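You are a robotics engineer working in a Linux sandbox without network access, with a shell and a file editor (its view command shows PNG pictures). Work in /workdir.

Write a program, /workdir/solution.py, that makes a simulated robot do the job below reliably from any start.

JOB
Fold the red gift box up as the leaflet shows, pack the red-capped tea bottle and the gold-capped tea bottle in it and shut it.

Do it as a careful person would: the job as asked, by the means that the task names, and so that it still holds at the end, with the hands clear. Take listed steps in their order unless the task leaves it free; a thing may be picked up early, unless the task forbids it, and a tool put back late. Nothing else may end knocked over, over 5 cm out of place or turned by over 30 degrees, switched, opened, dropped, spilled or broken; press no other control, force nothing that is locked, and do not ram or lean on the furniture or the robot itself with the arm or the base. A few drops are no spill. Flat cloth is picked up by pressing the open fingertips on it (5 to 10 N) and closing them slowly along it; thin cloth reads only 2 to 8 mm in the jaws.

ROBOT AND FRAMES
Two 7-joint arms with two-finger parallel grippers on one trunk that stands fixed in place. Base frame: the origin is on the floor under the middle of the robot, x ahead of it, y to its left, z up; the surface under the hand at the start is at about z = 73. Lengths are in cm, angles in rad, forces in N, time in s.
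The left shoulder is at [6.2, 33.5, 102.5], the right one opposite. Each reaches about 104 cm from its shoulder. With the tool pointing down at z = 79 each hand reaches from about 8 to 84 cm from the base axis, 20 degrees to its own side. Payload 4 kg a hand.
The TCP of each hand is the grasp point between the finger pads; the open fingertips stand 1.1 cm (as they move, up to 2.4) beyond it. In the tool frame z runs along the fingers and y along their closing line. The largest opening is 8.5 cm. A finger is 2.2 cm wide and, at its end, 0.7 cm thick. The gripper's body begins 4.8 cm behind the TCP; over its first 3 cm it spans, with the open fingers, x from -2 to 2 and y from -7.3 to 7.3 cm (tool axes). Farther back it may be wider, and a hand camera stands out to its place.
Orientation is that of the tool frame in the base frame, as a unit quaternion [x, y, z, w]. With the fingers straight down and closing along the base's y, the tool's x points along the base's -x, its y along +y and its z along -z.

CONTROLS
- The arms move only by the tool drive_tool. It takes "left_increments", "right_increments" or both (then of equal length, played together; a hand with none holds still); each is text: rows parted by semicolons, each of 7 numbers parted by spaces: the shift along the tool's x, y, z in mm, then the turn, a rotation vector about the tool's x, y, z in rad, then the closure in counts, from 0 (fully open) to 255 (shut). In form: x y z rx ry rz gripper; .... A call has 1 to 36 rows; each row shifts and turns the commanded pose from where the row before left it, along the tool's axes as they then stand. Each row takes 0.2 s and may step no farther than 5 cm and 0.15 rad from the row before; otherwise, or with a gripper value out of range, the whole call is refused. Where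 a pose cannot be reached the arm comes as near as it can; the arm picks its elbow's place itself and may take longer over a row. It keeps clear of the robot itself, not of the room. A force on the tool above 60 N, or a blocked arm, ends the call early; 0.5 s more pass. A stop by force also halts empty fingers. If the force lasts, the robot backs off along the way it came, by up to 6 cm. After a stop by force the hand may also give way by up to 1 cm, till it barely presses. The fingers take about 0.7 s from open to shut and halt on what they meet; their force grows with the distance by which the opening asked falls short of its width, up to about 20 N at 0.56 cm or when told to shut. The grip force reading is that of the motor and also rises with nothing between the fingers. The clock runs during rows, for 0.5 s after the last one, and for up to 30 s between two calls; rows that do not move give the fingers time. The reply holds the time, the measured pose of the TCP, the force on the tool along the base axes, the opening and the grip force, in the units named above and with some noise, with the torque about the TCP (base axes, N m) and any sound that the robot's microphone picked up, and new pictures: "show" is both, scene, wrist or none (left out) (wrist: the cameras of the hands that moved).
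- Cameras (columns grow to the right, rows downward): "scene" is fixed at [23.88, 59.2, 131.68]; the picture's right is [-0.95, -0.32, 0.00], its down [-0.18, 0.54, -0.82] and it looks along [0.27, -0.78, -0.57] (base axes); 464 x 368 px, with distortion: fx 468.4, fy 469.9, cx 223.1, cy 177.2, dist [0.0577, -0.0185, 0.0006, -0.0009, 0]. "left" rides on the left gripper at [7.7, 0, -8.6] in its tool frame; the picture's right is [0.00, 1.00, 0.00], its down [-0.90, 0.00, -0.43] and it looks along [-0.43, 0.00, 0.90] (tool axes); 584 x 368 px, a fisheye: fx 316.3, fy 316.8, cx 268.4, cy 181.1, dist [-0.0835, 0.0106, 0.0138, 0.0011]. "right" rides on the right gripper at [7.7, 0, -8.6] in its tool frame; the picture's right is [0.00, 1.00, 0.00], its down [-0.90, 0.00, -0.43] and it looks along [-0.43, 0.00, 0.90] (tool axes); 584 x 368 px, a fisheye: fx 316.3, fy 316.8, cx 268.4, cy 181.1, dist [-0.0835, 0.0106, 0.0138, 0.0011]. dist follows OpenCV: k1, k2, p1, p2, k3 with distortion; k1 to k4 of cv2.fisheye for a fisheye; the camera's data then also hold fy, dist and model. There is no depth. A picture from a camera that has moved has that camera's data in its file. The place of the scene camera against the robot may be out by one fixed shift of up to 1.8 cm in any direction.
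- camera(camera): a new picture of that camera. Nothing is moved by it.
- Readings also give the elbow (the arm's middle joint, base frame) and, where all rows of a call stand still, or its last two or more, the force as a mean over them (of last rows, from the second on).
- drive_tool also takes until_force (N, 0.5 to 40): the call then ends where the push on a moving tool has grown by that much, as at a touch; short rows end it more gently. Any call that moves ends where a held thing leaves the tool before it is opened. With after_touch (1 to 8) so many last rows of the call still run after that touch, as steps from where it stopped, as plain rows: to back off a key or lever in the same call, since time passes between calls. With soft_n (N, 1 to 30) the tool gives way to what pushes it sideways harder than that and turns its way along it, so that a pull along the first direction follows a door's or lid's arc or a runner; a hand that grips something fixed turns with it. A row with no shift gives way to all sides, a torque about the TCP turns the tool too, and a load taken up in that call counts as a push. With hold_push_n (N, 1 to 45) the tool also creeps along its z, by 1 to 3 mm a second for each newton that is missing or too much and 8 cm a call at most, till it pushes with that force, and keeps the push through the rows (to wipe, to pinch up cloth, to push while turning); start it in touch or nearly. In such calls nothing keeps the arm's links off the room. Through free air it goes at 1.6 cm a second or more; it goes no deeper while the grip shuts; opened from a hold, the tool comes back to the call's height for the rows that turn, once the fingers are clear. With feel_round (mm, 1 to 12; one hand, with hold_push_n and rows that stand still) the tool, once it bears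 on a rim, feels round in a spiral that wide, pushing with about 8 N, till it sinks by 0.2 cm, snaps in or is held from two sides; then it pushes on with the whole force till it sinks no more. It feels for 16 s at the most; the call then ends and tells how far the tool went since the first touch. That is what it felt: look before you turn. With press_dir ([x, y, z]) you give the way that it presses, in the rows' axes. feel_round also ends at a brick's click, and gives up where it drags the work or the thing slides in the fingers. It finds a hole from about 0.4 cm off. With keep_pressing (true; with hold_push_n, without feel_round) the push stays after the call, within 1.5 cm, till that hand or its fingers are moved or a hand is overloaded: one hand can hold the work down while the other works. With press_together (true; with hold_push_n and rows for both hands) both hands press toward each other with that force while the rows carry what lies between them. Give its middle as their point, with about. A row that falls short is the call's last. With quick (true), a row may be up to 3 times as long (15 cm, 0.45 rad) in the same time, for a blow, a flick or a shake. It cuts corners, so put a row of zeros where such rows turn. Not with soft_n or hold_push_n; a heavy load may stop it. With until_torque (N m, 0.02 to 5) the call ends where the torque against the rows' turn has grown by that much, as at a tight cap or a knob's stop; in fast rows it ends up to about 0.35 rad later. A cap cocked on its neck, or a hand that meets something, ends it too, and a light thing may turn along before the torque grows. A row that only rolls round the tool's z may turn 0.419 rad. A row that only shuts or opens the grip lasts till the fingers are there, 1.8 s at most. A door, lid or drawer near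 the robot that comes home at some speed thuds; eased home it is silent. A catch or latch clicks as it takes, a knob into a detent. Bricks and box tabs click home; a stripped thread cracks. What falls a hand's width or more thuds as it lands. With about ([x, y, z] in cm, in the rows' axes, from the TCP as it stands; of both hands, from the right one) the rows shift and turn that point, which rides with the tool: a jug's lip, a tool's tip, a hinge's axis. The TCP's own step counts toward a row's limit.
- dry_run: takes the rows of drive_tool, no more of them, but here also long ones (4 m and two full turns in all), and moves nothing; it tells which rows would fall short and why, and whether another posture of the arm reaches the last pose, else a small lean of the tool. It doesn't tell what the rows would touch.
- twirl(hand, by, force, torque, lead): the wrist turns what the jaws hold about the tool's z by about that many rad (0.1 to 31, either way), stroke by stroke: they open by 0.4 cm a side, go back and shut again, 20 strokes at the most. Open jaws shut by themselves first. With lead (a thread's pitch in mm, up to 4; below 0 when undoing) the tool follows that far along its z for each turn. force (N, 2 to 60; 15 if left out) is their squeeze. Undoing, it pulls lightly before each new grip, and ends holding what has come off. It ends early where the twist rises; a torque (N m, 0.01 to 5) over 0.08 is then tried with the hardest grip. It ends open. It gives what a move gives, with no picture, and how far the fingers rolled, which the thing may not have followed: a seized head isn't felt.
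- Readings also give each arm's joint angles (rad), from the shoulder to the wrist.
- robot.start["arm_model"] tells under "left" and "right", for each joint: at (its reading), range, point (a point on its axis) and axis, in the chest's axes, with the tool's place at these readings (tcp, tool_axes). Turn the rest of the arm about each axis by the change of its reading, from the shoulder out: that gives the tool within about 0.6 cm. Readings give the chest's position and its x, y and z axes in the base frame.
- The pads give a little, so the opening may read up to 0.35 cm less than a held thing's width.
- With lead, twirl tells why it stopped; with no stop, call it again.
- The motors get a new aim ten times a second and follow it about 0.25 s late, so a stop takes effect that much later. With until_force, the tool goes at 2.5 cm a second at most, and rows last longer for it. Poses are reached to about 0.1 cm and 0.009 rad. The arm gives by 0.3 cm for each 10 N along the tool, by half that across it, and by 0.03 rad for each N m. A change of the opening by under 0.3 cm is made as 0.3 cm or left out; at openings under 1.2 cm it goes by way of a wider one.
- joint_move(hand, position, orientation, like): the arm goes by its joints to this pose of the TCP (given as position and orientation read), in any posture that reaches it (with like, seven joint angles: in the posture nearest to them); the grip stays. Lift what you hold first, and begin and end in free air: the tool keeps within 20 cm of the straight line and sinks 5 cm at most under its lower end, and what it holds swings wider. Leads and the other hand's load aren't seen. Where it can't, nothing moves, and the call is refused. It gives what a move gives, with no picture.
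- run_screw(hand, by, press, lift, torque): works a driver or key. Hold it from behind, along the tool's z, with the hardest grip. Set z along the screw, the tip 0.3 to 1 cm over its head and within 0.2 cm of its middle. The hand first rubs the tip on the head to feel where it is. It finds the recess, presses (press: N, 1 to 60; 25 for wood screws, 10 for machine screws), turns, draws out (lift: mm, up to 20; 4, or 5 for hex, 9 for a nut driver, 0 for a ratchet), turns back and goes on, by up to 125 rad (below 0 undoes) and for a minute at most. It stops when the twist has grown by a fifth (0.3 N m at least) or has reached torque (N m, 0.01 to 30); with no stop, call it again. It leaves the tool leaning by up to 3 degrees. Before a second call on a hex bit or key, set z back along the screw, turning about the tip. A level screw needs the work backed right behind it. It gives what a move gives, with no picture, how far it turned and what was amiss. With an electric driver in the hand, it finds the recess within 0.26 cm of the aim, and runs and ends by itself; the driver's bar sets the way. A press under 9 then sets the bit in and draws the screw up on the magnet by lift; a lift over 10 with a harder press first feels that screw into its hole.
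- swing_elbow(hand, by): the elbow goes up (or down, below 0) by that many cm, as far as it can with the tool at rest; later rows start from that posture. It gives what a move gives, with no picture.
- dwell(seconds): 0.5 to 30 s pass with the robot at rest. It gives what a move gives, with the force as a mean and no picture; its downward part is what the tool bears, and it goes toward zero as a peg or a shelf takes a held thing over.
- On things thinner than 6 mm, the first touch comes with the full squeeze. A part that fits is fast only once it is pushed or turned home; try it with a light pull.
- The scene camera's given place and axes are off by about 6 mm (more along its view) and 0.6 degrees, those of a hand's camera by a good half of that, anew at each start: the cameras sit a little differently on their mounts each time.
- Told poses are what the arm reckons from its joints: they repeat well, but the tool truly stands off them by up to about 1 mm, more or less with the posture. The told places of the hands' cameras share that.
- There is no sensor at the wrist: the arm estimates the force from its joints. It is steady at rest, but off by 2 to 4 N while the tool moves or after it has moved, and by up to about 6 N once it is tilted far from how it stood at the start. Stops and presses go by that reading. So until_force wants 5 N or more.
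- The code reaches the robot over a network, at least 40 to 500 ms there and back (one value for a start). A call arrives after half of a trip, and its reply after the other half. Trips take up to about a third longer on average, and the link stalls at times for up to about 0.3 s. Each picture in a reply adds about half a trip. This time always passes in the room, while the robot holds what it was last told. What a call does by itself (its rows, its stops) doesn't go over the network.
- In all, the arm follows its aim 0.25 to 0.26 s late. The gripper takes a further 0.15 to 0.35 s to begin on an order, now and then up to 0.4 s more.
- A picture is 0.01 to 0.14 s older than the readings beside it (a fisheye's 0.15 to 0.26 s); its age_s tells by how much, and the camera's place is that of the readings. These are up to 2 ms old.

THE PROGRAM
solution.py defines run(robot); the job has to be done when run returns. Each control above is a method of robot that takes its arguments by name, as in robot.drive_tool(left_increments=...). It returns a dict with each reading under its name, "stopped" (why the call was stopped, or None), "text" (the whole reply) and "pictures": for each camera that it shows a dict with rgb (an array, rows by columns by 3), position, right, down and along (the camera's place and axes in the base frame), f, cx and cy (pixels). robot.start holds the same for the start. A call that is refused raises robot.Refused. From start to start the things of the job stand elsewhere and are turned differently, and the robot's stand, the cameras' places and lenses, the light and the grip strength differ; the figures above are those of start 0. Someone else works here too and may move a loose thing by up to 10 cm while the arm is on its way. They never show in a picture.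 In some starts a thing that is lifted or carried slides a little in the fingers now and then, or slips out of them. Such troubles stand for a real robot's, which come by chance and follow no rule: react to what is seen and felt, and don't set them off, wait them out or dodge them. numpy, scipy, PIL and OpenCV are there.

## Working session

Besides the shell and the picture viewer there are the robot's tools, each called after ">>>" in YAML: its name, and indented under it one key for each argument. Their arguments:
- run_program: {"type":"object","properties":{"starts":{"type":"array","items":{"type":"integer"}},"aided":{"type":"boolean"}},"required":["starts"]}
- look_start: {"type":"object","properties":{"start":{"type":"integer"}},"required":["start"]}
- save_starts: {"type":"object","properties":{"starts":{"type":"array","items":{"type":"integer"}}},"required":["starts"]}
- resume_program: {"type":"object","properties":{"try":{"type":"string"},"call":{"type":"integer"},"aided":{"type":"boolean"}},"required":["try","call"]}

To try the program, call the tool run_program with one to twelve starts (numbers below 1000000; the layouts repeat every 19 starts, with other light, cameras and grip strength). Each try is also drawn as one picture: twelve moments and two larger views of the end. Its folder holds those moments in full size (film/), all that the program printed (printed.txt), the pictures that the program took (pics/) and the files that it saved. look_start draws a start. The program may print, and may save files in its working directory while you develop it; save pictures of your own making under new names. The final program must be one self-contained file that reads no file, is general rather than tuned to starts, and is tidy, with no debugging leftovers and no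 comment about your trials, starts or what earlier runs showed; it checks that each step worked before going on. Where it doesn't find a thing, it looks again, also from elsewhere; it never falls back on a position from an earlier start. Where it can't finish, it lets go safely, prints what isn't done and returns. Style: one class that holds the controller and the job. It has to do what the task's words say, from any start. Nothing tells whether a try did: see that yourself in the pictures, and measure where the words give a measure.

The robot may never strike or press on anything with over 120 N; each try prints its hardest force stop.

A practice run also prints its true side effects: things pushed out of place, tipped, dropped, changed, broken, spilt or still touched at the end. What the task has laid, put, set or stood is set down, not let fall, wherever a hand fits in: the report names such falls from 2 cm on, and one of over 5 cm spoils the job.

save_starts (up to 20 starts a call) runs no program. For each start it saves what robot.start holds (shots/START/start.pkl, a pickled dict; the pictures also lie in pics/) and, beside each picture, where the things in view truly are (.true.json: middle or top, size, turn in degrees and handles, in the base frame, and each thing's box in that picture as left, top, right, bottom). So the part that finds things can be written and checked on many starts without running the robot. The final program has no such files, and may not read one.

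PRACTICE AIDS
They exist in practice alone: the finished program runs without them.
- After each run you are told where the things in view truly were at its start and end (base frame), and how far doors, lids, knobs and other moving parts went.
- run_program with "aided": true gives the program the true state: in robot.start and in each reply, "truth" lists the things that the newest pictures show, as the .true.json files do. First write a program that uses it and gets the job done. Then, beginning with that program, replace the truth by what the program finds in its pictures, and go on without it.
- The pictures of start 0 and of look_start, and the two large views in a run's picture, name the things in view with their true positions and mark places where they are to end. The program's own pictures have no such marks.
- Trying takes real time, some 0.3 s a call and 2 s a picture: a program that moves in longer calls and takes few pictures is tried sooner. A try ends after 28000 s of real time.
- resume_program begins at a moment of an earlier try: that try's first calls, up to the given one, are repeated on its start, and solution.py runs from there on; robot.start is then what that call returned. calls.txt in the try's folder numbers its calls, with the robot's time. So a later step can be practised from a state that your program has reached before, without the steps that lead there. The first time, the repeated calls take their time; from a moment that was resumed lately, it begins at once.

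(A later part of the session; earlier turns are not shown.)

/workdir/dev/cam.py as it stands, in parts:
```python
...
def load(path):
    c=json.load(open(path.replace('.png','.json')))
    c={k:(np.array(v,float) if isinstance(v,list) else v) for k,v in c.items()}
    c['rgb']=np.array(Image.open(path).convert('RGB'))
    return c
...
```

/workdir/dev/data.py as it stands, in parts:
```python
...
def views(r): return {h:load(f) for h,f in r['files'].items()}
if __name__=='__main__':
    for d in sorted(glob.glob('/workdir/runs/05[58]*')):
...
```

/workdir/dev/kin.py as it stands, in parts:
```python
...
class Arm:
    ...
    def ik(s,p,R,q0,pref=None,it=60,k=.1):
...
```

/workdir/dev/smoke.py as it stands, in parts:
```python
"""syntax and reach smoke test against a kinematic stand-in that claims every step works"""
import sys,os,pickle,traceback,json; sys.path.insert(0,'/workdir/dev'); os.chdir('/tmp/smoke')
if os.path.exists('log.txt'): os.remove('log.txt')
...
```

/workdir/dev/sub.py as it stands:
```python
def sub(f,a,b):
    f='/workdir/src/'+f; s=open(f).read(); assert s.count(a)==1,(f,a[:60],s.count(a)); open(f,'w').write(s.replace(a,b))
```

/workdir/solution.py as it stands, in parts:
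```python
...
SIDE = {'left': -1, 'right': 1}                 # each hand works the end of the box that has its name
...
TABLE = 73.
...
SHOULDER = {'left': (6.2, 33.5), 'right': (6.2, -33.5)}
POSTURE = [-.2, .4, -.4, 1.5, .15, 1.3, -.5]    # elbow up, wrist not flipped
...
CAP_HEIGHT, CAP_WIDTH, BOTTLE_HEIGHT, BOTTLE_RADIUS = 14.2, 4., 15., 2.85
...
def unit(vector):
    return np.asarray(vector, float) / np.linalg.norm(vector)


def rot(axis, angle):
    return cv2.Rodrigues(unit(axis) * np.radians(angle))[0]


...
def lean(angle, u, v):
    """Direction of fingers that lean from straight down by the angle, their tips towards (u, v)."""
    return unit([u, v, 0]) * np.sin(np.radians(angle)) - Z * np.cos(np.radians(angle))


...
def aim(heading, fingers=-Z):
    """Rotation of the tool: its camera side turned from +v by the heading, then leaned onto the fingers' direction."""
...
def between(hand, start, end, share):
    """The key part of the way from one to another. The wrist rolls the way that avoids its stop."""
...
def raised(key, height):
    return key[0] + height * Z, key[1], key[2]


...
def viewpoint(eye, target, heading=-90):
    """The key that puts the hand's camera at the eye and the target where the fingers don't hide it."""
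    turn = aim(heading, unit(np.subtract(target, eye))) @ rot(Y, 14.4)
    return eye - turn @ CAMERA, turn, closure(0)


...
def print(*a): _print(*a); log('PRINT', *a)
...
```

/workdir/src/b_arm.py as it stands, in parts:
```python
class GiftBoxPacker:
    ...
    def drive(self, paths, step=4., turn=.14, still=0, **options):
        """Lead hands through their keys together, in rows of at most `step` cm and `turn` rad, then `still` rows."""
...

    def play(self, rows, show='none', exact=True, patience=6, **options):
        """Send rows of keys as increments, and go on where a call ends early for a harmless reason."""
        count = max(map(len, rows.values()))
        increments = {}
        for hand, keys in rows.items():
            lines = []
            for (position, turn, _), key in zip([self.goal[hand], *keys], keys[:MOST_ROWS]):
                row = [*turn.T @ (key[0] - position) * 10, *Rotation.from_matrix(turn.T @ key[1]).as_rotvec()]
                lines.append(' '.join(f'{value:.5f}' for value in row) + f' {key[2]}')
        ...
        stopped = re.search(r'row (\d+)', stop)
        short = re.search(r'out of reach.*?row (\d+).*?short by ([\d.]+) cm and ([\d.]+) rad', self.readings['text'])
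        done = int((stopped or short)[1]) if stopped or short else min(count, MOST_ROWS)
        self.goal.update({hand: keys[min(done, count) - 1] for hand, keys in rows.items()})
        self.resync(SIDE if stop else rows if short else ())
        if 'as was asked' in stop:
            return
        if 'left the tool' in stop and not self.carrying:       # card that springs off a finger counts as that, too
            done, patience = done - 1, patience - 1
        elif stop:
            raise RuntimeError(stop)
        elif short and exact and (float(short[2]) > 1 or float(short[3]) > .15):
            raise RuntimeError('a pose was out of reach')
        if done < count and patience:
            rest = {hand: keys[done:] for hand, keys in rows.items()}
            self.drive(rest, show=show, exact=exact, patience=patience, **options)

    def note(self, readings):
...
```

```bash
cd /workdir && cat src/d_fold.py
```

```text
    # ------------------------------------------------------------------ creasing the blank

    def hold(self, hand, spot, turn, opening):
        """Press the card onto the table with the fingertips; returns the keys that lift the hand off again."""
        down = self.key([*spot, BOARD + depth(turn, -Z, opening)], turn, opening)
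        self.move(hand, raised(down, 12), raised(down, 1.5), still=1)
        self.move(hand, raised(down, -1.6), step=.6, still=1)
        return raised(down, 2), raised(down, 14)

    def prise(self, hand, pivot, axis, edge, turn, top=55, preload=1.3):
        """Raise a flat flap by pushing on its free edge with the shut fingers and carrying it along its arc."""
        inward = np.cross(axis, Z)

        def at(angle, push, height=0.):
            return self.key(swing(pivot, axis, angle, [*edge, 0])[0] + inward * (push - 1.1) + Z * height, turn)

        first = np.degrees(.4 / ((pivot - [*edge, 0]) @ inward))
        self.move(hand, at(0, -1.3, 8), at(0, -1.3, 1), still=1)
        self.move(hand, at(0, -1.2, .3), at(0, -1, -.15), at(0, preload - .3, -.12), step=.5, still=2)
        self.move(hand, at(first, preload - .3), step=.3, still=2)      # a small lift first takes the edge off the table
        self.move(hand, at(first, -1), step=1, still=1)
        self.move(hand, at(0, -1, -.15), at(0, preload, -.12), step=.5, still=2)
        self.move(hand, *[at(angle, preload) for angle in np.linspace(0, top, 13)[1:]], step=.4, still=1)

    def crease(self, hand, panel, edge, turn, top, preload=1.3, follow=0):
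        """Prise a flap up and hold it folded over to the top angle, so that it springs back to about upright."""
        _, pivot, axis, _ = PANELS[panel]
        inward = np.cross(axis, Z)
        self.prise(hand, pivot, axis, edge, turn, preload=preload)

        def at(angle):
            leaning = rot(axis, -follow * np.clip((angle - 85) / 50, 0, 1)) @ turn
            return self.against(*folded(panel, [angle], [*edge, 0] + 1.4 * inward), leaning, .2)

        self.move(hand, *map(at, np.linspace(85, top, 7)), step=.7)
        self.wait(6)
        clear = self.key([*edge, 6] + inward, turn)
        self.move(hand, *map(at, np.linspace(top, 80, 5)[1:]), clear, raised(clear, 8), step=2)

    def front_hand(self):
        """The hand on the side where the front wall lies, unless that is too near to its shoulder."""
        hand = 'right' if np.cos(np.radians(self.place[2])) > 0 else 'left'
        edge = self.to_base([5 * SIDE[hand], -15, 0])[:2]
        return hand if np.linalg.norm(edge - SHOULDER[hand]) > 28 else OTHER[hand]

    def clearance(self):
        """Room to spare for a finger to stand on the table before the edge of the front wall."""
        return self.to_base([5 * SIDE[self.front_hand()], -15.8, 0])[0] - max(self.near - .6, PLATFORM + .5)

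    def drag_blank(self):
        """Press lightly on the blank and drag it ahead, away from the edge of the table."""
        hand, down = self.front_hand(), self.key([0, -3, BOARD], aim(0), 7)
        ahead = (down[0] + (1 - self.clearance()) * X, *down[1:])
        self.approach({hand: [raised(down, 16)]})
        self.move(hand, raised(down, 1.5), still=1)
        self.move(hand, raised(down, -.5), raised(down, -.5), raised(ahead, -.5), step=.5, still=2)
        self.move(hand, raised(ahead, 2), raised(ahead, 16))

    def fold_front_wall(self):
        hand = self.front_hand()
        side, holding = SIDE[hand], aim(0, lean(30, 0, -1))
        self.approach({OTHER[hand]: [self.key([0, 2, 20], holding, OPEN)],
                       hand: [self.key([11 * side, -16, 22], aim(0))]})
        off = self.hold(OTHER[hand], (0, 2), holding, OPEN)
        self.crease(hand, 'front wall', (5 * side, -13.35), aim(0), 136)
        self.move(hand, self.key([11 * side, -13, 20], aim(0)))
        self.move(OTHER[hand], *off)

    def slide_box(self, hand, target):
        """Pinch the raised front wall and slide the box to a place, clear of the platform and the leaflet's stand."""
        side, start = SIDE[hand], self.place.copy()
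        way = np.array([*(target - start)[:2], wrap(target[2] - start[2])])
        heading = min((90, -90), key=lambda heading: max(abs(wrap(yaw + 90 + heading - 35 * side))
                                                         for yaw in (start[2], target[2])))

        def at(height, opening, place):
            point = folded('front wall', [82], (5 * side, -6.7 - height, MID))[0]
            return self.key(point, aim(heading, lean(8, 0, 1)), opening, place=place)

        places = [start + share * way for share in np.linspace(0, 1, 13)[1:]]
        corners = outlines(self.folds.values())
        for place in places[:-1]:
            ahead = corners @ rot(Z, place[2])[0]
            place[0] = max(min(place[0], self.far - 3 - ahead.max()), PLATFORM - ahead.min())
        self.approach({hand: [at(16, 4, start)]})
        self.move(hand, at(8, 4, start), at(3, 4, start), still=1)
        self.move(hand, at(3, 0, start))
        if not .05 < self.opening(hand) < 1:
            raise RuntimeError('the front wall is not between the fingers')
        self.move(hand, *[at(3, 0, place) for place in places], step=1.5, turn=.06, still=1)
        self.place = places[-1]
        self.move(hand, at(3, 4, self.place))
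        self.move(hand, at(16, 4, self.place))

    def crease_tuck(self):
        holding = aim(0, lean(30, 0, 1))
        self.approach({'left': [self.key([-12, 30, 14], aim(0))], 'right': [self.key([8, 8, 20], holding, OPEN)]})
        off = self.hold('right', (2.5, 18.3), holding, OPEN)
        self.crease('left', 'tuck', (-4, 32.5), aim(0), 144, follow=20)
        self.drive({'left': [self.key([-16, 26, 18], aim(0))], 'right': off})

    def crease_wing(self, hand):
        side = SIDE[hand]
        turn, holding = aim(-90 * side), aim(-90 * side, lean(25, side, 0))
        self.approach({hand: [self.key([17 * side, 21.5, 16], turn)],
                       OTHER[hand]: [self.key([-9 * side, 18, 16], holding, 7)]})
        off = self.hold(OTHER[hand], (-2 * side, 18.3), holding, 7)
        self.crease(hand, hand + ' wing', (14.1 * side, 21.5), turn, 158, preload=1.1, follow=20)
        self.move(OTHER[hand], *off)

    def fold_back_wall(self):
        """Lift the lid by its tuck until the back wall's crease gives, then push both over from behind."""
        holding, u = aim(0, lean(46, -1, -.25)), -2

        def pinch(angle, opening, back=2.6):
            turn = rot(X, np.interp(angle, [0, 60], [np.clip(self.folds['tuck'] - 90, -7, 12), 45]))
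            tip = folded('back wall', [angle], (u, 26.45, MID))[0] + back * turn[:, 2]
            return self.key(tip, turn @ aim(90), opening)

        def edge(angle):
            return self.key(folded('back wall', [angle], (u, 26.6, 0))[0] + [0, .8, -3], aim(0))

        def face(angle, radius):
            return self.against(*folded('back wall', [angle], (u, 6.7 + radius, 0)), aim(0))

        self.approach({'left': [raised(pinch(0, 4, 8), 4)], 'right': [self.key([18, -1, 18], holding)]})
        self.move('left', pinch(0, 4, 8), pinch(0, 4), still=1)
        self.move('left', pinch(0, 0))
        if not .05 < self.opening('left') < 1:
            raise RuntimeError('the tuck is not between the fingers')
        off = self.hold('right', (14, 0), holding, 0)
        self.move('left', *[pinch(angle, 0) for angle in (5, 10, 15, 20, 25, 32, 39, 46, 53, 60)], step=1.5, still=1)
        self.wait(3)
        self.move('left', *[pinch(angle, 0) for angle in (45, 35, 28)], step=2, still=1)
        self.move('left', pinch(28, 4))
        self.move('left', pinch(28, 4, 12))
        self.move('left', *[self.key([u, v, z], aim(0)) for v, z in ((24, 22), (28, 18), (28, 2))])
        over = [face(105, 17), face(120, 15), face(130, 12), face(136, 9)]
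        self.move('left', *map(edge, (15, 22, 30, 42, 55, 70, 85)), *over, step=1.5)
        self.wait(6)
        self.move('left', *over[2::-1], face(90, 17), edge(70), edge(62), step=2.5)
        self.drive({'left': [self.key([-22, 18, 24], aim(0))], 'right': [off[0], self.key([22, -1, 18], holding)]})

    def fold_ears(self, hand):
        side = SIDE[hand]
        holding = aim(-90 * side, lean(18, side, 0))
        self.approach({hand: [self.key([20 * side, 0, 22], aim(-60 * side, tilt(.3 * side, 0)))],
                       OTHER[hand]: [self.key([-9 * side, -1, 24], holding, 6)]})
        off = self.hold(OTHER[hand], (-3 * side, -.5), holding, 6)
        for wall, end in (('back', 1), ('front', -1)):
            def at(angle, gap=0., height=0.):
                point, normal = folded(f'{hand} {wall} ear', [angle, self.folds[wall + ' wall'] + 2],
                                       (14.1 * side, 9 * end, 0))
                heading, u, v = (np.interp(angle, [0, 90, 155], values)
                                 for values in ((0, 80, 90 + 10 * end), (.35, .65, .85), (.22, .05, -.22)))
                return self.against(point + height * Z, normal, aim(-side * heading, tilt(side * u, end * v)), .1 - gap)

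            if self.folds[f'{hand} {wall} ear'] < 72:
                self.move(hand, at(0, 5, 10), at(0, 4), at(0, 2), still=1)
                self.move(hand, *map(at, [*np.linspace(0, 90, 7), *np.linspace(90, 153, 6)[1:]]), step=.8)
                self.wait(6)
                self.move(hand, *map(at, (136, 119, 102, 85)), at(80, 2), at(80, 4, 9), step=2)
        self.move(OTHER[hand], *off)

    def raise_inner_wall(self, hand):
        side = SIDE[hand]
        turn, holding = aim(-90 * side), aim(90 * side, lean(3, side, 0))
        pivot, axis = np.array([16.6 * side, 0, MID]), -side * Y

        def at(angle):
            leaning = aim(-90 * side, lean(np.interp(angle, [40, 60, 90, 110], [0, 15, 35, 42]), -side, 0))
            return self.against(*swing(pivot, axis, angle, (22.1 * side, 0, 0)), leaning, .2)

        self.approach({hand: [self.key([27 * side, 0, 16], turn)],
                       OTHER[hand]: [self.key([-2 * side, -6, 24], aim(0), 7),
                                     self.key([10 * side, -2, 16], holding, 7)]})
        off = self.hold(OTHER[hand], (11.9 * side, 0), holding, 7)
        self.prise(hand, pivot, axis, (23.55 * side, 0), turn, top=40)
        self.move(hand, *map(at, (60, 75, 90, 100, 112)), step=.7)
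        self.wait(5)
        self.move(hand, at(90), at(60), self.key([26 * side, 0, 5], turn), self.key([28 * side, 0, 16], turn), step=2)
        self.move(OTHER[hand], *off, self.key([0, -6, 24], aim(0), 6))

    def raise_outer_wall(self, hand):
        """Crease the inner wall right over, so that it stays square, and prise the outer wall up by its far edge."""
        side, panel = SIDE[hand], hand + ' outer wall'
        turn, holding = aim(-90 * side), aim(-90 * side, lean(18, side, 0))

        def over(angle):
            pivot = np.array([16.6 * side, 0, MID + .35 * angle / 180])
            return self.against(*swing(pivot, -side * Y, angle, (21.8 * side, 0, 0)),
                                aim(-90 * side, lean(15, -side, 0)), .2)

        def edge(angle, push):
            return self.key(folded(panel, [angle], (16.85 * side, 0, 0))[0] + side * (1.1 - push) * X, turn)

        def face(angle):
            return self.key(folded(panel, [angle], (16.2 * side, 0, 0))[0] + side * .6 * X, turn)

        self.approach({hand: [self.key([28 * side, 0, 16], turn)],
                       OTHER[hand]: [self.key([-9 * side, -2, 24], holding, 6)]})
        off = self.hold(OTHER[hand], (-3.5 * side, 0), holding, 5)
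        self.move(hand, self.key([25 * side, 0, 4], turn), over(50), still=1)
        self.move(hand, *map(over, np.linspace(70, 170, 7)), step=.8)
        self.wait(6)
        self.move(hand, *map(over, (150, 125, 100, 85)), self.key([19.5 * side, 0, 3], turn), step=2)
        self.move(hand, edge(0, -1), edge(0, .9), step=.5, still=2)
        self.move(hand, *[edge(angle, 1) for angle in (8, 16, 24, 32, 42)], step=.4, still=1)
        self.move(hand, *map(face, (52, 60, 68, 74)), step=.5)
        self.wait(5)
        self.move(hand, face(60), edge(45, 0), self.key([21 * side, 0, 5], turn), self.key([25 * side, 0, 9], turn),
                  step=1.5)
        self.drive({OTHER[hand]: off, hand: [self.key([20 * side, -6, 20], aim(0))]})

    # ------------------------------------------------------------------ locking the ends

    def brace_walls(self):
        """Hold the back and front wall upright with the left hand on their ears; returns the keys that take it off."""
        opening, pushing = 6.3, aim(0, tilt(.5, -.25))
        clear = self.key([-18, -2, 20], aim(-90, lean(40, 1, 0)), opening)
        waiting = self.key([6, -14, 16], pushing)

        def at(v, z, roll=10, u=-9.5):
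            turn = rot(X, -roll) @ rot(Z, 5) @ aim(-90, lean(78, 1, 0))
            return self.key([u, v, z], turn, opening, (-1.1, -opening / 2, -2))

        def push(angle):
            return self.against(*folded('front wall', [angle], (-6, -12, 0)), pushing, .2)

        self.approach({'left': [clear], 'right': [waiting]})
        self.move('left', at(5, 11, u=-16), at(6, 8, u=-13), at(6, 7.9), still=1)
        self.move('left', at(6, 6.9), at(4.6, 6.6), at(3.25, 6.1), at(3.25, 5.6), step=.3, still=1)
        self.move('right', self.key([0, -14, 14], pushing), push(50), still=1)
        self.move('right', push(70), push(91), step=.5, still=1)
        self.move('left', at(3.25, 5.1, 0), turn=.04, still=2)
        self.move('right', push(60), waiting)
        self.folds.update({'front wall': 90, 'back wall': 90})
        return raised(self.goal['left'], 4.5), clear

    def fold_lid_back(self):
        """Crease the lid backwards, which takes its wings out of the way of the end walls."""
        def at(angle, gap=0.):
            turn = rot(Z, 22) @ aim(0, lean(np.interp(angle, [0, 95], [58, 15]), 0, 1))
            return self.against(*folded('lid', [-angle, 90], (-1, 19.35, BOARD), Z), turn, .1 - gap)

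        self.move('right', self.key([5, -5, 18], rot(Z, 22) @ aim(0, lean(30, 0, 1))), at(0, 6.5), at(0, 1.5), still=1)
        self.move('right', *map(at, np.linspace(0, 110, 11)), step=.8, until_force=18)
        self.wait(6)
        self.move('right', *map(at, np.linspace(100, 40, 5)), at(40, 5), self.key([14, -6, 20], aim(0, lean(20, 0, 1))),
                  step=2)

    def roll_wall(self, hand):
        """Take the outer and inner wall between the fingers and shut them round the ears."""
        side = SIDE[hand]

        def outer_finger(u, z, angle, opening, back):
            turn = rot(X, 38 * back) @ aim(0, lean(angle, -side, 0))
            return self.key([side * u, .5, z], turn, opening, (0, side * opening / 2, 0))

        def raising(wall, radius, angle, back):
            u, _, z = folded('right outer wall', [wall], (9.62 + radius, 0, 0))[0]
            return outer_finger(u, z, angle, OPEN, back)

        def rolling(bend, radius, z, back):
            top = np.interp(bend, [135, 180], [0, 75])
            point, normal = folded('right inner wall', [bend - top, top, 90], (17.02 + radius, 0, 0))
            span = np.array([9.72 - point[0], (point[2] - z) / np.cos(np.radians(38 * back))])
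            return outer_finger(9.72, z, np.degrees(np.arctan2(span[1], span[0])), np.linalg.norm(span), back)

        self.move(hand, outer_finger(26, 16, 30, OPEN, 0), outer_finger(26, 7, 45, OPEN, 0),
                  outer_finger(19, 3.6, 50, OPEN, 0), raising(45, 5.4, 50, 0), still=1)
        self.move(hand, raising(60, 5.2, 50, .15), raising(75, 5, 48, .3), raising(89, 4.6, 45, .5), step=.7, still=1)
        for stage in ((90, 4.8, 4.6, .7), (105, 4.8, 4.3, .8), (120, 4.6, 4, .9), (135, 4.4, 3.8, 1),
                      (150, 4.2, 3.6, 1), (170, 4, 3.2, 1)):
            self.move(hand, rolling(*stage), step=.5, turn=.08, still=2, until_force=30)
            if closure(self.opening(hand) - 1.2) < self.goal[hand][2] and self.opening(hand) > 4:
                raise RuntimeError('the inner wall is stuck between the fingers')
        self.astride(hand, 3, 0, step=.5)
        self.astride(hand, 2.2, 0)

    def astride(self, hand, z, opening, v=.5, step=.3, still=3):
        """Move with one finger on either side of the doubled end wall."""
        self.move(hand, self.key([9.28 * SIDE[hand], v, z], rot(X, 38) @ aim(0), opening), step=step, still=still)

    def latch_wall(self, hand):
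        """Pinch the doubled wall lightly and press on its top with the palm till both tabs click into their slots."""
        self.clicks = 0
        for opening in (.8, .9, .72, .8):
            self.astride(hand, 2, 1.8)
            self.astride(hand, 1.9, opening)
            for z in (1, .4, .1, -.15, -.35, -.55):
                self.astride(hand, z, opening)
                if self.clicks >= 2 or np.linalg.norm(self.force(hand)) > 50:
                    break
            self.wait(3)
            self.astride(hand, 2, opening, step=1, still=1)
            if self.clicks >= 2:
                break
        opening = 4 if self.clicks else OPEN
        self.astride(hand, 2.8, opening)
        self.astride(hand, 9, opening, v=-4, step=4, still=0)
        self.move(hand, self.key([20 * SIDE[hand], -4, 18], aim(0), opening))

    def lock_right_end(self):
        off = self.brace_walls()
        if self.folds['lid'] > -60:
            self.fold_lid_back()
        self.look({'lid': -68}, hands=['right'])
        if self.folds['lid'] > -50:
            raise RuntimeError('the lid does not stay back')
        self.roll_wall('right')
        self.move('left', off[0], step=1.5)
        self.latch_wall('right')
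        self.move('left', off[1])

    def lock_left_end(self):
        down = self.key([9.3, 0, 7], aim(-90, lean(20, -1, 0)))
        self.approach({'right': [raised(down, 10)]})
        self.move('right', raised(down, 1.5), still=1)
        self.move('right', raised(down, -1), step=.6, still=1)
        self.roll_wall('left')
        self.latch_wall('left')
        self.move('right', raised(down, 2), raised(down, 12))

    # ------------------------------------------------------------------ the lid

    def on_lid(self, angle, gap=0.):
        """The right hand's key on the outside of the lid."""
        return self.against(*folded('lid', [angle, 90], (3.5, 24.7, 0)), aim(0, tilt(.25, 0)), -gap)

    def bring_lid_over(self):
        """Hook the lid's edge with the right hand and swing it over the box, which the left hand holds down."""
        def edge(angle, gap=0., back=0.):
            turn = aim(0, tilt(np.interp(angle, [-58, 30], [.5, .25]), np.interp(angle, [-58, -10], [-.2, 0])))
            tip = folded('lid', [angle, 90], (3.5, 26.45, 0))[0] + (.9 + gap) * Y + turn[:, 2] * (2.2 - back)
            return self.key(tip, turn)

        start = min(self.folds['lid'], 0)
        down = self.key([-9.6, -4.5, 7], aim(90, lean(27, 1, 0)))
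        self.approach({'right': [edge(start, 2.5, 10)], 'left': [raised(down, 10)]})
        self.drive({'right': [edge(start, 2)], 'left': [raised(down, 1.5)]}, still=1)
        self.move('left', raised(down, -1), step=.6, still=1)
        self.move('right', *map(edge, np.linspace(start, 0, 7)), *map(self.on_lid, (15, 30, 45)), step=1.5, still=1)
        self.move('left', raised(down, 1.5), self.key([-20, -9, 15], aim(90, lean(20, 1, .5))))
        self.move('right', self.on_lid(52), step=.8)
        self.wait(4)
        self.move('right', *map(self.on_lid, (35, 20, 5)), self.on_lid(5, 2), raised(self.on_lid(5, 2), 8), step=2)

    def shut_lid(self):
        """The right hand brings the lid down while the left steers the tuck inside the front wall."""
        def tuck(angle, gap=0.):
            return self.against(*folded('tuck', [angle, 54, 90], (-4.5, 31.4, 0)), guiding, -gap)

        def guide(v, z):
            return self.against(np.array([-4.5, v, z]), unit([0, -1, .2]), guiding)

        start, first, guiding = min(self.folds['lid'], 50), min(self.folds['tuck'], 95) - 5, aim(90, tilt(-.35, -.55))
        self.approach({'right': [raised(self.on_lid(start, 2), 7)],
                       'left': [self.key([-18, -9, 15], aim(90, lean(20, 1, .5)))]})
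        self.move('right', self.on_lid(start, 2), *map(self.on_lid, np.linspace(start, 56, 5)), step=1.5)
        self.move('left', tuck(first, 3.5), step=2, still=1)
        self.move('left', *map(tuck, np.linspace(first, 105, 6)), guide(-4.9, 9.6), step=.6, still=1)
        unloaded = self.force('right')[2]
        for angle, v, z in ((59, -4.7, 9.4), (62, -4.7, 9.1), (65, -4.8, 8.9), (68, -5.2, 8.8), (71, -5.6, 8.8)):
            self.drive({'right': [self.on_lid(angle)], 'left': [guide(v, z)]}, step=.4, still=1)
            if self.force('right')[2] > unloaded + 10:
                self.move('right', self.on_lid(45), step=1)
                self.move('left', guide(-12, 11), step=1.5)
                raise RuntimeError('the tuck stands on the front wall')
        self.move('left', guide(-9, 9.5), guide(-12, 16), self.key([-22, -10, 26], aim(45)))
        self.move('right', *map(self.on_lid, (76, 81, 85)), step=.4, still=2, until_force=18)
        if self.readings['stopped']:
            raise RuntimeError('something keeps the lid from going down')
        self.move('right', *map(self.on_lid, (88, 90, 92, 94)), step=.4, still=2, until_force=25)
        self.wait(5)
        self.move('right', self.on_lid(90, 2), self.on_lid(90, 14), step=1)
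```

```bash
cd /workdir && cat src/z_dev.py src/r.py /tmp/r.py dev/mk.sh dev/kin.py dev/sum.py dev/inbox.py dev/sub.py; ls
```

```text
import sys, pickle, traceback
np.set_printoptions(precision=2, suppress=True, linewidth=200)
SHORT = {'red gift box ': '', 'lid wing': 'wing', ' flap': ''}
ABBR = {'left ': 'L', 'right ': 'R', 'front ': 'f', 'back ': 'b', 'outer wall': 'out', 'inner wall': 'in', 'wall top': 'top'}
def log(*a):
    with open('log.txt', 'a') as f: _print(*a, file=f)
def abbr(n):
    for a, b in ABBR.items(): n = n.replace(a, b)
    return n
class Tap:
    """logs each call"""
    def __init__(s, robot): s.r = robot; s.start = robot.start; s.Refused = robot.Refused; s.n = 0; s.job = None; s.seen = {}; s.true = {}; s.take(robot.start)
    def take(s, r):
        for t in r.get('truth') or []:
            n = t['name']
            for a, b in SHORT.items(): n = n.replace(a, b)
            s.true[n] = t
    def changes(s):
        out = []
        for n, t in s.true.items():
            if 'now' in t and n in PANELS:
                if abs(t['now'] - s.seen.get(n, 0)) > 1.4: out.append('%s=%.0f' % (abbr(n), t['now'])); s.seen[n] = t['now']
            elif n == 'red gift box' or n.endswith('tea bottle'):
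                x = np.array([*t['centre'], t['yaw'] / 5 if 'box' in n else 0, t['tilt'] / 5])
                if np.abs(x - s.seen.get(n, 0)).max() > .15:
                    out.append('%s@%.1f,%.1f,%s%s' % ('' if 'box' in n else n[:3], *t['centre'][:2], '%.0f' % t['yaw'] if 'box' in n else '%.1f' % t['centre'][2], ' t%.0f' % t['tilt'] if t['tilt'] > .5 else '')); s.seen[n] = x
        return ' '.join(sorted(out))
    def call(s, name, **kw):
        where = [f for f in traceback.extract_stack()[:-2] if f.name not in ('play', 'drive', 'move', '<lambda>', 'astride', 'wait', 'note', 'grip_cap')][-1]
        try: r = getattr(s.r, name)(**kw)
        except s.r.Refused as e: log('   ! refused', name, e); raise
        s.n += 1; s.take(r); s.clock = r.get('clock', getattr(s, 'clock', 0)); j = s.job; B = rot(Z, j.place[2]); parts = []
        for h in SIDE:
            if h + '_increments' in kw or kw.get('hand') == h:
                R = Rotation.from_quat(r[h + '_orientation']).as_matrix(); o = r[h + '_opening']
                tip = B.T @ (np.array(r[h + '_position']) + R[:, 2] * overhang(o) - j.to_base([0, 0, 0])); q = np.array(r[h + '_joint angles'])
                lim = np.array([3.05, 2.2, 3.05, 2.53, 3.05, 2.04, 3.05]) - np.abs(q)
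                parts.append('%s(%.1f %.1f %.1f) F(%.0f %.0f %.0f)%s%s%s' % (h[0].upper(), *tip, *B.T @ r[h + '_contact_force'], ' o%.2f' % o if .1 < o < 8.3 else '', ' J%d=%.2f' % (lim.argmin() + 1, q[lim.argmin()]) if lim.min() < .2 else '', ' elb%.0f' % r[h + '_elbow'][2] if r[h + '_elbow'][2] < 100 else ''))
        log('[%d %.0fs] %s:%d' % (s.n, r.get('clock', s.clock), where.name, where.lineno), *parts, '|', s.changes())
        for l in r['text'].split('\n'):
            if l.strip() and not l.startswith(('left_', 'right_', 'clock', 'chest', 'left joints allow', 'right joints allow', 'stops so far', 'hardest press')): log('   !', l[:250])
        return r
    def drive_tool(s, **kw): return s.call('drive_tool', **kw)
    def joint_move(s, **kw): return s.call('joint_move', **kw)
    def dwell(s, **kw): return s.call('dwell', **kw)
    def camera(s, **kw): return s.call('camera', **kw)
    def swing_elbow(s, **kw): return s.call('swing_elbow', **kw)
class Dev(GiftBoxPacker):
    def __init__(s, robot):
        super().__init__(Tap(robot)); s.robot.job = s; s.records = []
    def record(s, kind, **kw):
        s.records.append(dict(kind=kind, n=s.robot.n, hands=list(s.readings['pictures']), true=dict(s.robot.true), place=s.place.copy(), folds=dict(s.folds), mounts=dict(s.mounts), bottles=dict(s.bottles),
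                              readings={k: v for k, v in s.readings.items() if k.endswith(('_position', '_orientation', '_opening'))}, **kw))
        with open('records.pkl', 'wb') as f: pickle.dump(s.records, f)
    def truth(s):
        T = s.robot.true
        if 'red gift box' not in T: return s.place, s.folds
        b = T['red gift box']
        return np.array([*b['centre'][:2], b['yaw']], float), {n: T[n]['now'] if n in T and 'now' in T[n] else s.folds[n] for n in PANELS}
    def views(s):
        s.record('views'); return super().views()
    def locate(s, views, expected):
        s.record('look', expected=dict(expected)); super().locate(views, expected); p, f = s.truth(); e = s.place - p
        log('    V box %.1f,%.1f,%.1f err %.2f %.2f %.1f agree %.2f' % (*s.place, e[0], e[1], wrap(e[2]), s.agreement(views)), *['%s=%.0f(%.0f)' % (abbr(n), s.folds[n], f[n]) for n in PANELS if n in expected and len(expected) < 4 or abs(f[n] - s.folds[n]) > 10 or 'outer' in n and n in expected])
    def check_unmoved(s, views):
        score, state = s.fit_place(views, s.state())
        log('    V hover shift %.2f gain %.3f' % (np.linalg.norm(s.model(state) - s.model(s.state()), axis=1).mean(), score / max(s.match(views, s.state()), 1)))
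        super().check_unmoved(views)
    def map_table(s, views):
        super().map_table(views); log('    V table', s.near, s.far, s.mounts)
    def fit_bottle(s, name, views, centre, reach, lying):
        r = super().fit_bottle(name, views, centre, reach, lying); t = s.robot.true.get(name + '-capped tea bottle')
        log('    V bottle', name, '%.2f' % r[0], r[1], t and 'err %.2f' % np.linalg.norm(r[1][:2] - t['centre'][:2])); return r
_print = print
def print(*a): _print(*a); log('PRINT', *a)
def run(robot):
    job = Dev(robot)
    try: job.run()
    except Exception as e: log(traceback.format_exc()); _print('CRASH', repr(e)[:150])
    log('END', job.robot.changes())
def resume(robot, run=None, n=0):
    s = Dev(robot); s.robot.n = n
    for c in ('scene', 'left', 'right'): s.robot.camera(camera=c)
    s.place, s.folds = s.truth(); s.far = 80; s.near = 30; s.room = np.full(CELLS.shape[:2], 10.)
    if run:
        R = [r for r in pickle.load(open('/workdir/runs/%s/records.pkl' % run, 'rb'))]
        r = next(r for r in R if r['n'] > n); s.mounts, s.bottles, s.place, s.folds = r['mounts'], r['bottles'], r['place'], r['folds']
    for h in SIDE:
        if s.goal[h][2] > 238 and s.opening(h) < .5: s.goal[h] = (*s.goal[h][:2], 255)
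    return s
def guarded(f):
    def run(robot):
        try: f(robot)
        except Exception as e: log(traceback.format_exc()); _print('CRASH', repr(e)[:150])
    return run
def knock(s, name, d):
    hand = s.bottle_hand(name); b = s.bottles[name][:2]; d = unit(d)
    k = lambda t, z: (np.array([*(b + t * d), TABLE + z]), aim(-90), 255)
    s.move(hand, k(-5, 30), k(-5, 15.5)); s.move(hand, k(5, 15.5), step=.8); s.move(hand, k(5, 30)); s.wait(5)
@guarded
def run(robot):
    s = resume(robot, '060_start502', 19)
    s.park('gold')
    knock(s, 'gold', (-1, .4)); s.seek_bottle('gold'); s.park('gold')
    knock(s, 'red', (.3, 1)); s.seek_bottle('red'); s.park('red')
    knock(s, 'red', (-1, -1)); s.seek_bottle('red'); s.park('red')
#!/bin/bash
cd /workdir; cat src/[a-f]_*.py "$@" > solution.py; python3 -m py_compile solution.py && wc -l solution.py
import numpy as np
from scipy.spatial.transform import Rotation as Rot
def rv2m(a,t):
    x,y,z=a; c,s=np.cos(t),np.sin(t); C=1-c
    return np.array([[c+x*x*C,x*y*C-z*s,x*z*C+y*s],[y*x*C+z*s,c+y*y*C,y*z*C-x*s],[z*x*C-y*s,z*y*C+x*s,c+z*z*C]])
class Arm:
    def __init__(s,start,h):
        m=start['arm_model'][h]; C=np.array(start['chest axes'],float).T; c=np.array(start['chest position'],float)
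        s.at=np.array(m['at']); s.rng=np.array(m['range']); s.pt=np.array(m['point'])@C.T+c
        s.ax=np.array(m['axis'])@C.T; s.ax/=np.linalg.norm(s.ax,axis=1,keepdims=True)
        s.tcp=C@np.array(m['tcp'])+c; s.R=Rot.from_matrix(C@np.array(m['tool_axes']).T).as_matrix()
    def fk(s,q):
        R=np.eye(3); t=np.zeros(3); P=[];A=[]
        for i in range(7):
            P.append(R@s.pt[i]+t); A.append(R@s.ax[i])
            M=rv2m(s.ax[i],q[i]-s.at[i]); t=t+R@(s.pt[i]-M@s.pt[i]); R=R@M
        return R@s.tcp+t,R@s.R,np.array(P),np.array(A)
    def ik(s,p,R,q0,pref=None,it=60,k=.1):
        q=np.array(q0,float)
        for _ in range(it):
            a,Ra,P,A=s.fk(q); e=np.r_[(p-a)/20,Rot.from_matrix(R@Ra.T).as_rotvec()]
            J=np.vstack([np.cross(A,a-P).T/20,A.T]); Ji=J.T@np.linalg.inv(J@J.T+1e-3*np.eye(6))
            d=Ji@e
            if pref is not None: d+=(np.eye(7)-np.linalg.pinv(J)@J)@(pref-q)*k
            d*=min(1,.3/max(1e-9,np.abs(d).max())); q=np.clip(q+d,s.rng[:,0],s.rng[:,1])
            if np.abs(d).max()<1e-4: break
        a,Ra,P,A=s.fk(q)
        return q,np.linalg.norm(p-a)+20*Rot.from_matrix(R@Ra.T).magnitude()
import sys,glob,re,collections
for d in sorted(glob.glob('/workdir/runs/%s*'%sys.argv[1]),key=lambda d:int(d.split('start')[-1])):
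    L=open(d+'/log.txt').read().split('\n'); st=collections.Counter(); last=None; st2={}
    for l in L:
        m=re.match(r'\[(\d+) (\d+)s\] (\w+):(\d+)',l)
        if m: st[m[3]]+=1; last=m
        for k,v in re.findall(r'(\w+)=(-?\d+)\b',l.split('|')[-1]): st2[k]=v
    short=[(L[i-1].split(']')[0][1:].split()[0],L[i-1].split('] ')[1].split()[0],re.sub(r' \(1 is at the shoulder\)| at its end|row \d+: ','',l.split('(',1)[1])[:60]) for i,l in enumerate(L) if 'out of reach' in l and '] ' in L[i-1]]
    print(d.split('/')[-1],L[0][:14] if 'TUCK' in L[0]+L[1] else '',last[1],'calls',last[2]+'s','prise',st['prise']//6,'latch',st['latch_wall'],'lid',st2.get('lid'),'tuck',st2.get('tuck'),'tops',st2.get('Ltop'),st2.get('Rtop'),'short',len(short),short[:3])
    for l in open(d+'/printed.txt').read().split('\n')[:6]:
        if l: print('      ',l[:200])
import glob,re,sys,numpy as np
for d in sorted(glob.glob('runs/%s*'%sys.argv[1]),key=lambda d:int(d.split('start')[-1])):
    st={};out=[];done=False;mx={}
    for l in open(d+'/log.txt'):
        m=re.match(r'\[(\d+) \d+s\] (\w+):\d+(.*)\|(.*)',l)
        if not m: continue
        if m[2]=='bring_lid_over' and not done or m[2]=='shut_lid' and done==1:
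            done+=1
            x,y,a=st['']; a=np.radians(a)
            for n in ('gol','red'):
                p=np.array(st[n][:2])-[x,y]; out.append('%s u%.1f v%.1f'%(n,p@[np.cos(a),np.sin(a)],p@[-np.sin(a),np.cos(a)]))
        for n,v in re.findall(r'(gol|red|)@([-\d.,]+)',m[4]): st[n]=[float(t) for t in v.split(',')]
        for f in re.findall(r'F\((\S+) (\S+) (\S+)\)',m[3]): mx[m[2]]=max(mx.get(m[2],0),np.linalg.norm([float(t) for t in f]))
    print(d[5:],*out[:2],'|',' '.join('%s=%.0f'%(k,v) for k,v in mx.items() if v>9 and k in('carry','set_down','lay_down','shut_lid','bring_lid_over','roll_wall','fold_lid_back','brace_walls')))
def sub(f,a,b):
    f='/workdir/src/'+f; s=open(f).read(); assert s.count(a)==1,(f,a[:60],s.count(a)); open(f,'w').write(s.replace(a,b))
__pycache__
dev
pics
runs
shots
solution.py
src
start0
```

```bash
cd /workdir && ls shots | head -3 && python3 - <<'EOF'
import sys; sys.path.insert(0,'dev')
from sub import sub
sub('b_arm.py',"""            done, patience = done - 1, patience - 1
        elif stop:
            raise RuntimeError(stop)
        elif short and exact and (float(short[2]) > 1 or float(short[3]) > .15):
            raise RuntimeError('a pose was out of reach')
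        if done < count and patience:
            rest = {hand: keys[done:] for hand, keys in rows.items()}
            self.drive(rest, show=show, exact=exact, patience=patience, **options)
""","""            done -= 1
        elif stop:
            raise RuntimeError(stop)
        elif short and exact and (float(short[2]) > 1 or float(short[3]) > .15):
            raise RuntimeError('a pose was out of reach')
        if done < count and patience:
            rest = {hand: keys[done:] for hand, keys in rows.items()}
            self.drive(rest, show=show, exact=exact, patience=patience - 1, **options)
""")
sub('b_arm.py',"patience=6","patience=12")
EOF
python3 dev/sum.py 060 | cut -c1-260 | head -40; grep -h "out of reach" runs/060*/log.txt | cut -c1-200 | head
```

```text
0
1
10
060_start104  466 calls 1174s prise 8 latch 25 lid 88 tuck 84 tops 94 88 short 0 []
       The box is folded up, packed with both bottles and shut.
060_start310  424 calls 1232s prise 6 latch 21 lid 87 tuck 84 tops 90 86 short 0 []
       The box is folded up, packed with both bottles and shut.
060_start330  427 calls 1135s prise 6 latch 21 lid 87 tuck 88 tops 90 89 short 0 []
       The box is folded up, packed with both bottles and shut.
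060_start354  439 calls 1129s prise 7 latch 24 lid 89 tuck 88 tops 88 91 short 0 []
       The box is folded up, packed with both bottles and shut.
060_start374  416 calls 1040s prise 6 latch 21 lid 88 tuck 85 tops 84 83 short 0 []
       The box is folded up, packed with both bottles and shut.
060_start396  417 calls 1086s prise 6 latch 21 lid 88 tuck 88 tops 90 98 short 0 []
       The box is folded up, packed with both bottles and shut.
060_start416  431 calls 1091s prise 6 latch 22 lid 87 tuck 87 tops 82 86 short 0 []
       The box is folded up, packed with both bottles and shut.
060_start436  443 calls 1201s prise 6 latch 33 lid 88 tuck 90 tops 89 93 short 0 []
       While trying to shut the lid: something keeps the lid from going down.
       The box is folded up, packed with both bottles and shut.
060_start451  419 calls 1121s prise 6 latch 23 lid 88 tuck 88 tops 86 92 short 0 []
       The box is folded up, packed with both bottles and shut.
060_start457  418 calls 1102s prise 6 latch 21 lid 89 tuck 82 tops 86 89 short 0 []
       The box is folded up, packed with both bottles and shut.
060_start479  430 calls 1116s prise 6 latch 34 lid 88 tuck 88 tops 81 91 short 0 []
       The box is folded up, packed with both bottles and shut.
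060_start502  459 calls 1287s prise 6 latch 39 lid 88 tuck 88 tops 90 88 short 0 []
       The box is folded up, packed with both bottles and shut.
```

```bash
cd /workdir && dev/mk.sh && cat > /tmp/su.py <<'EOF'
import sys,pickle; sys.path[:0]=['/workdir','/workdir/dev']
from solution import *
from kin import Arm
from multiprocessing import Pool
st=pickle.load(open('/workdir/shots/0/start.pkl','rb'))
A={h:Arm(st,h) for h in SIDE}
def keys(hand,x,y,heading,base,gain):
    along=rot(Z,heading)@X; facing=along[:2]@unit(np.subtract((x,y),SHOULDER[hand]))
    slant=base-gain*facing; sideways=heading+90 if facing<.6 else heading-90
    def at(angle,back=0.):
        tipping=rot(np.cross(along,Z),angle); turn=tipping@aim(sideways,lean(slant,*-along[:2]))
        cap=[x,y,TABLE]-7.5*along+tipping@(CAP_HEIGHT*along+2.85*Z)
        return cap-(back+.6)*turn[:,2],turn,0
    return [raised(at(0,8),12),at(0,8),at(0),*map(at,np.linspace(0,90,7)),at(90,5),raised(at(90,5),8)]
def test(a):
    hand,x,y,h,base,gain=a; arm=A[hand]; q=np.array(POSTURE)*1.
    k0=viewpoint(np.array([52,-33*SIDE[hand],TABLE+51]),[62,-38*SIDE[hand],TABLE])
    q,e=arm.ik(k0[0],k0[1],q,np.array(POSTURE),it=200)
    K=keys(hand,x,y,h,base,gain); worst=0
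    for s in np.linspace(0,1,8)[1:]:
        k=between(hand,k0,K[0],s); q,e=arm.ik(k[0],k[1],q,it=30)
    for k in K:
        q,e=arm.ik(k[0],k[1],q,it=60); worst=max(worst,e)
    return worst
if __name__=='__main__':
  with Pool(8) as P:
    for base,gain in ((33,9),(45,22),(48,25)):
        print(base,gain)
        for x,y in ((35,-45),(50,-45),(65,-45),(72,-45),(40,-20),(55,-20),(68,-20),(50,-3),(68,-3),(65,45),(50,20)):
            hand='left' if y>0 else 'right'
            r=P.map(test,[(hand,x,y,h,base,gain) for h in range(0,360,30)])
            print((x,y),' '.join('%4.1f'%e if e>.3 else '   .' for e in r))
EOF
nproc; python3 /tmp/su.py
```

```text
1230 solution.py
2
33 9
(35, -45) 26.7    .    .    . 13.2 59.1 34.5    .    .    . 11.6 37.8
(50, -45) 29.1    .    .    . 40.1 65.5 75.1 63.0    .    .    . 29.4
(65, -45) 47.7 34.2  8.2 32.1 74.7 93.9 97.4 92.3 65.5    . 51.7 70.6
(72, -45) 78.8 60.7 36.2 49.3 85.5 103.7 112.0 103.2 80.1 32.4 84.6 90.8
(40, -20) 28.9 38.5    .    .    .  8.0 31.1 48.3 28.9    .    .    .
(55, -20) 25.4 24.1  5.0    . 13.8 61.3 65.7 57.1 72.9 15.1    .  5.4
(68, -20) 64.6 61.2 41.6 14.7 64.4 96.4 99.7 105.6 93.2 62.1 27.0 51.5
(50, -3) 18.5 31.4 27.1  7.6    . 53.4 94.2 64.6 87.7 69.3    .    .
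(68, -3) 70.3 86.1 62.2 43.2 43.8 124.5 98.3 94.2 108.4 89.2 36.3 55.2
(65, 45) 48.9 70.5 50.9    . 65.6 92.5 98.2 93.9 76.3 32.5  8.1 34.1
(50, 20) 32.6    .    .  1.1 64.7 45.1 41.2 47.1    .    .    . 30.1
45 22
(35, -45) 26.7    .    .    . 14.4 34.0 31.9    .    .    . 11.5 37.9
(50, -45) 29.0    .    .    . 24.5 31.2 35.6  9.5    .    .    . 28.9
(65, -45) 46.2 36.4 14.9 22.9 54.9 78.0 71.9 67.3 46.0 14.5 78.4 68.4
(72, -45) 78.5 63.9 47.1 42.0 70.5 73.3 85.3 81.4 65.4 40.2 100.3 86.7
(40, -20) 28.9 39.3    .    .    .    . 26.3 36.6  2.2    .    .    .
(55, -20) 25.9 23.9 11.6    .    . 69.6 27.5 45.7 33.8    .    . 11.0
(68, -20) 63.4 60.1 43.1 19.6 51.0 76.3 65.4 78.1 71.8 45.7 32.4 62.3
(50, -3) 20.1 33.6 27.1 11.2    . 26.1 34.2 46.3 53.6 35.4    .  7.9
(68, -3) 70.3 82.6 64.5 52.8 48.0 101.4 94.0 88.5 85.8 73.6 36.6 58.1
(65, 45) 46.3 68.6 77.3 14.5 46.2 67.6 72.2 78.8 55.5 23.1 14.9 36.3
(50, 20) 32.5    .    .    . 23.6 23.9 28.2 14.8    .    .    . 29.3
48 25
(35, -45) 26.6    .    .    . 13.4 38.7 30.6    .    .    . 11.4 37.9
(50, -45) 29.0    .    .    .    . 31.4 34.2  0.3    .    .    . 29.0
(65, -45) 46.3 37.2 19.8 20.7 50.2 68.4 62.1 59.9 40.5 17.4 86.5 69.6
(72, -45) 78.6 65.0 49.9 40.1 66.3 76.0 66.1 75.3 61.8 42.0 113.3 90.7
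(40, -20) 28.8 39.3    .    .    .    . 25.7 47.3  0.5    .    .    .
(55, -20) 26.0 23.9 12.9    .    . 34.8 26.0 26.7 12.5    .    . 12.1
(68, -20) 63.5 60.5 43.7 20.4 48.3 73.4 64.0 69.5 65.4 41.6 33.8 65.7
(50, -3) 20.8 33.5 27.2 12.5    . 17.2 25.4 31.9 40.4 20.7    .  9.1
(68, -3) 70.3 82.7 65.6 55.8 47.4 97.6 90.1 80.8 79.5 69.7 38.2 59.1
(65, 45) 46.3 69.7 83.9 17.3 40.7 60.2 61.8 69.2 50.7 20.9 19.9 37.0
(50, 20) 32.5    .    .    . 15.6 31.0 28.1  0.9    .    .    . 29.3
```

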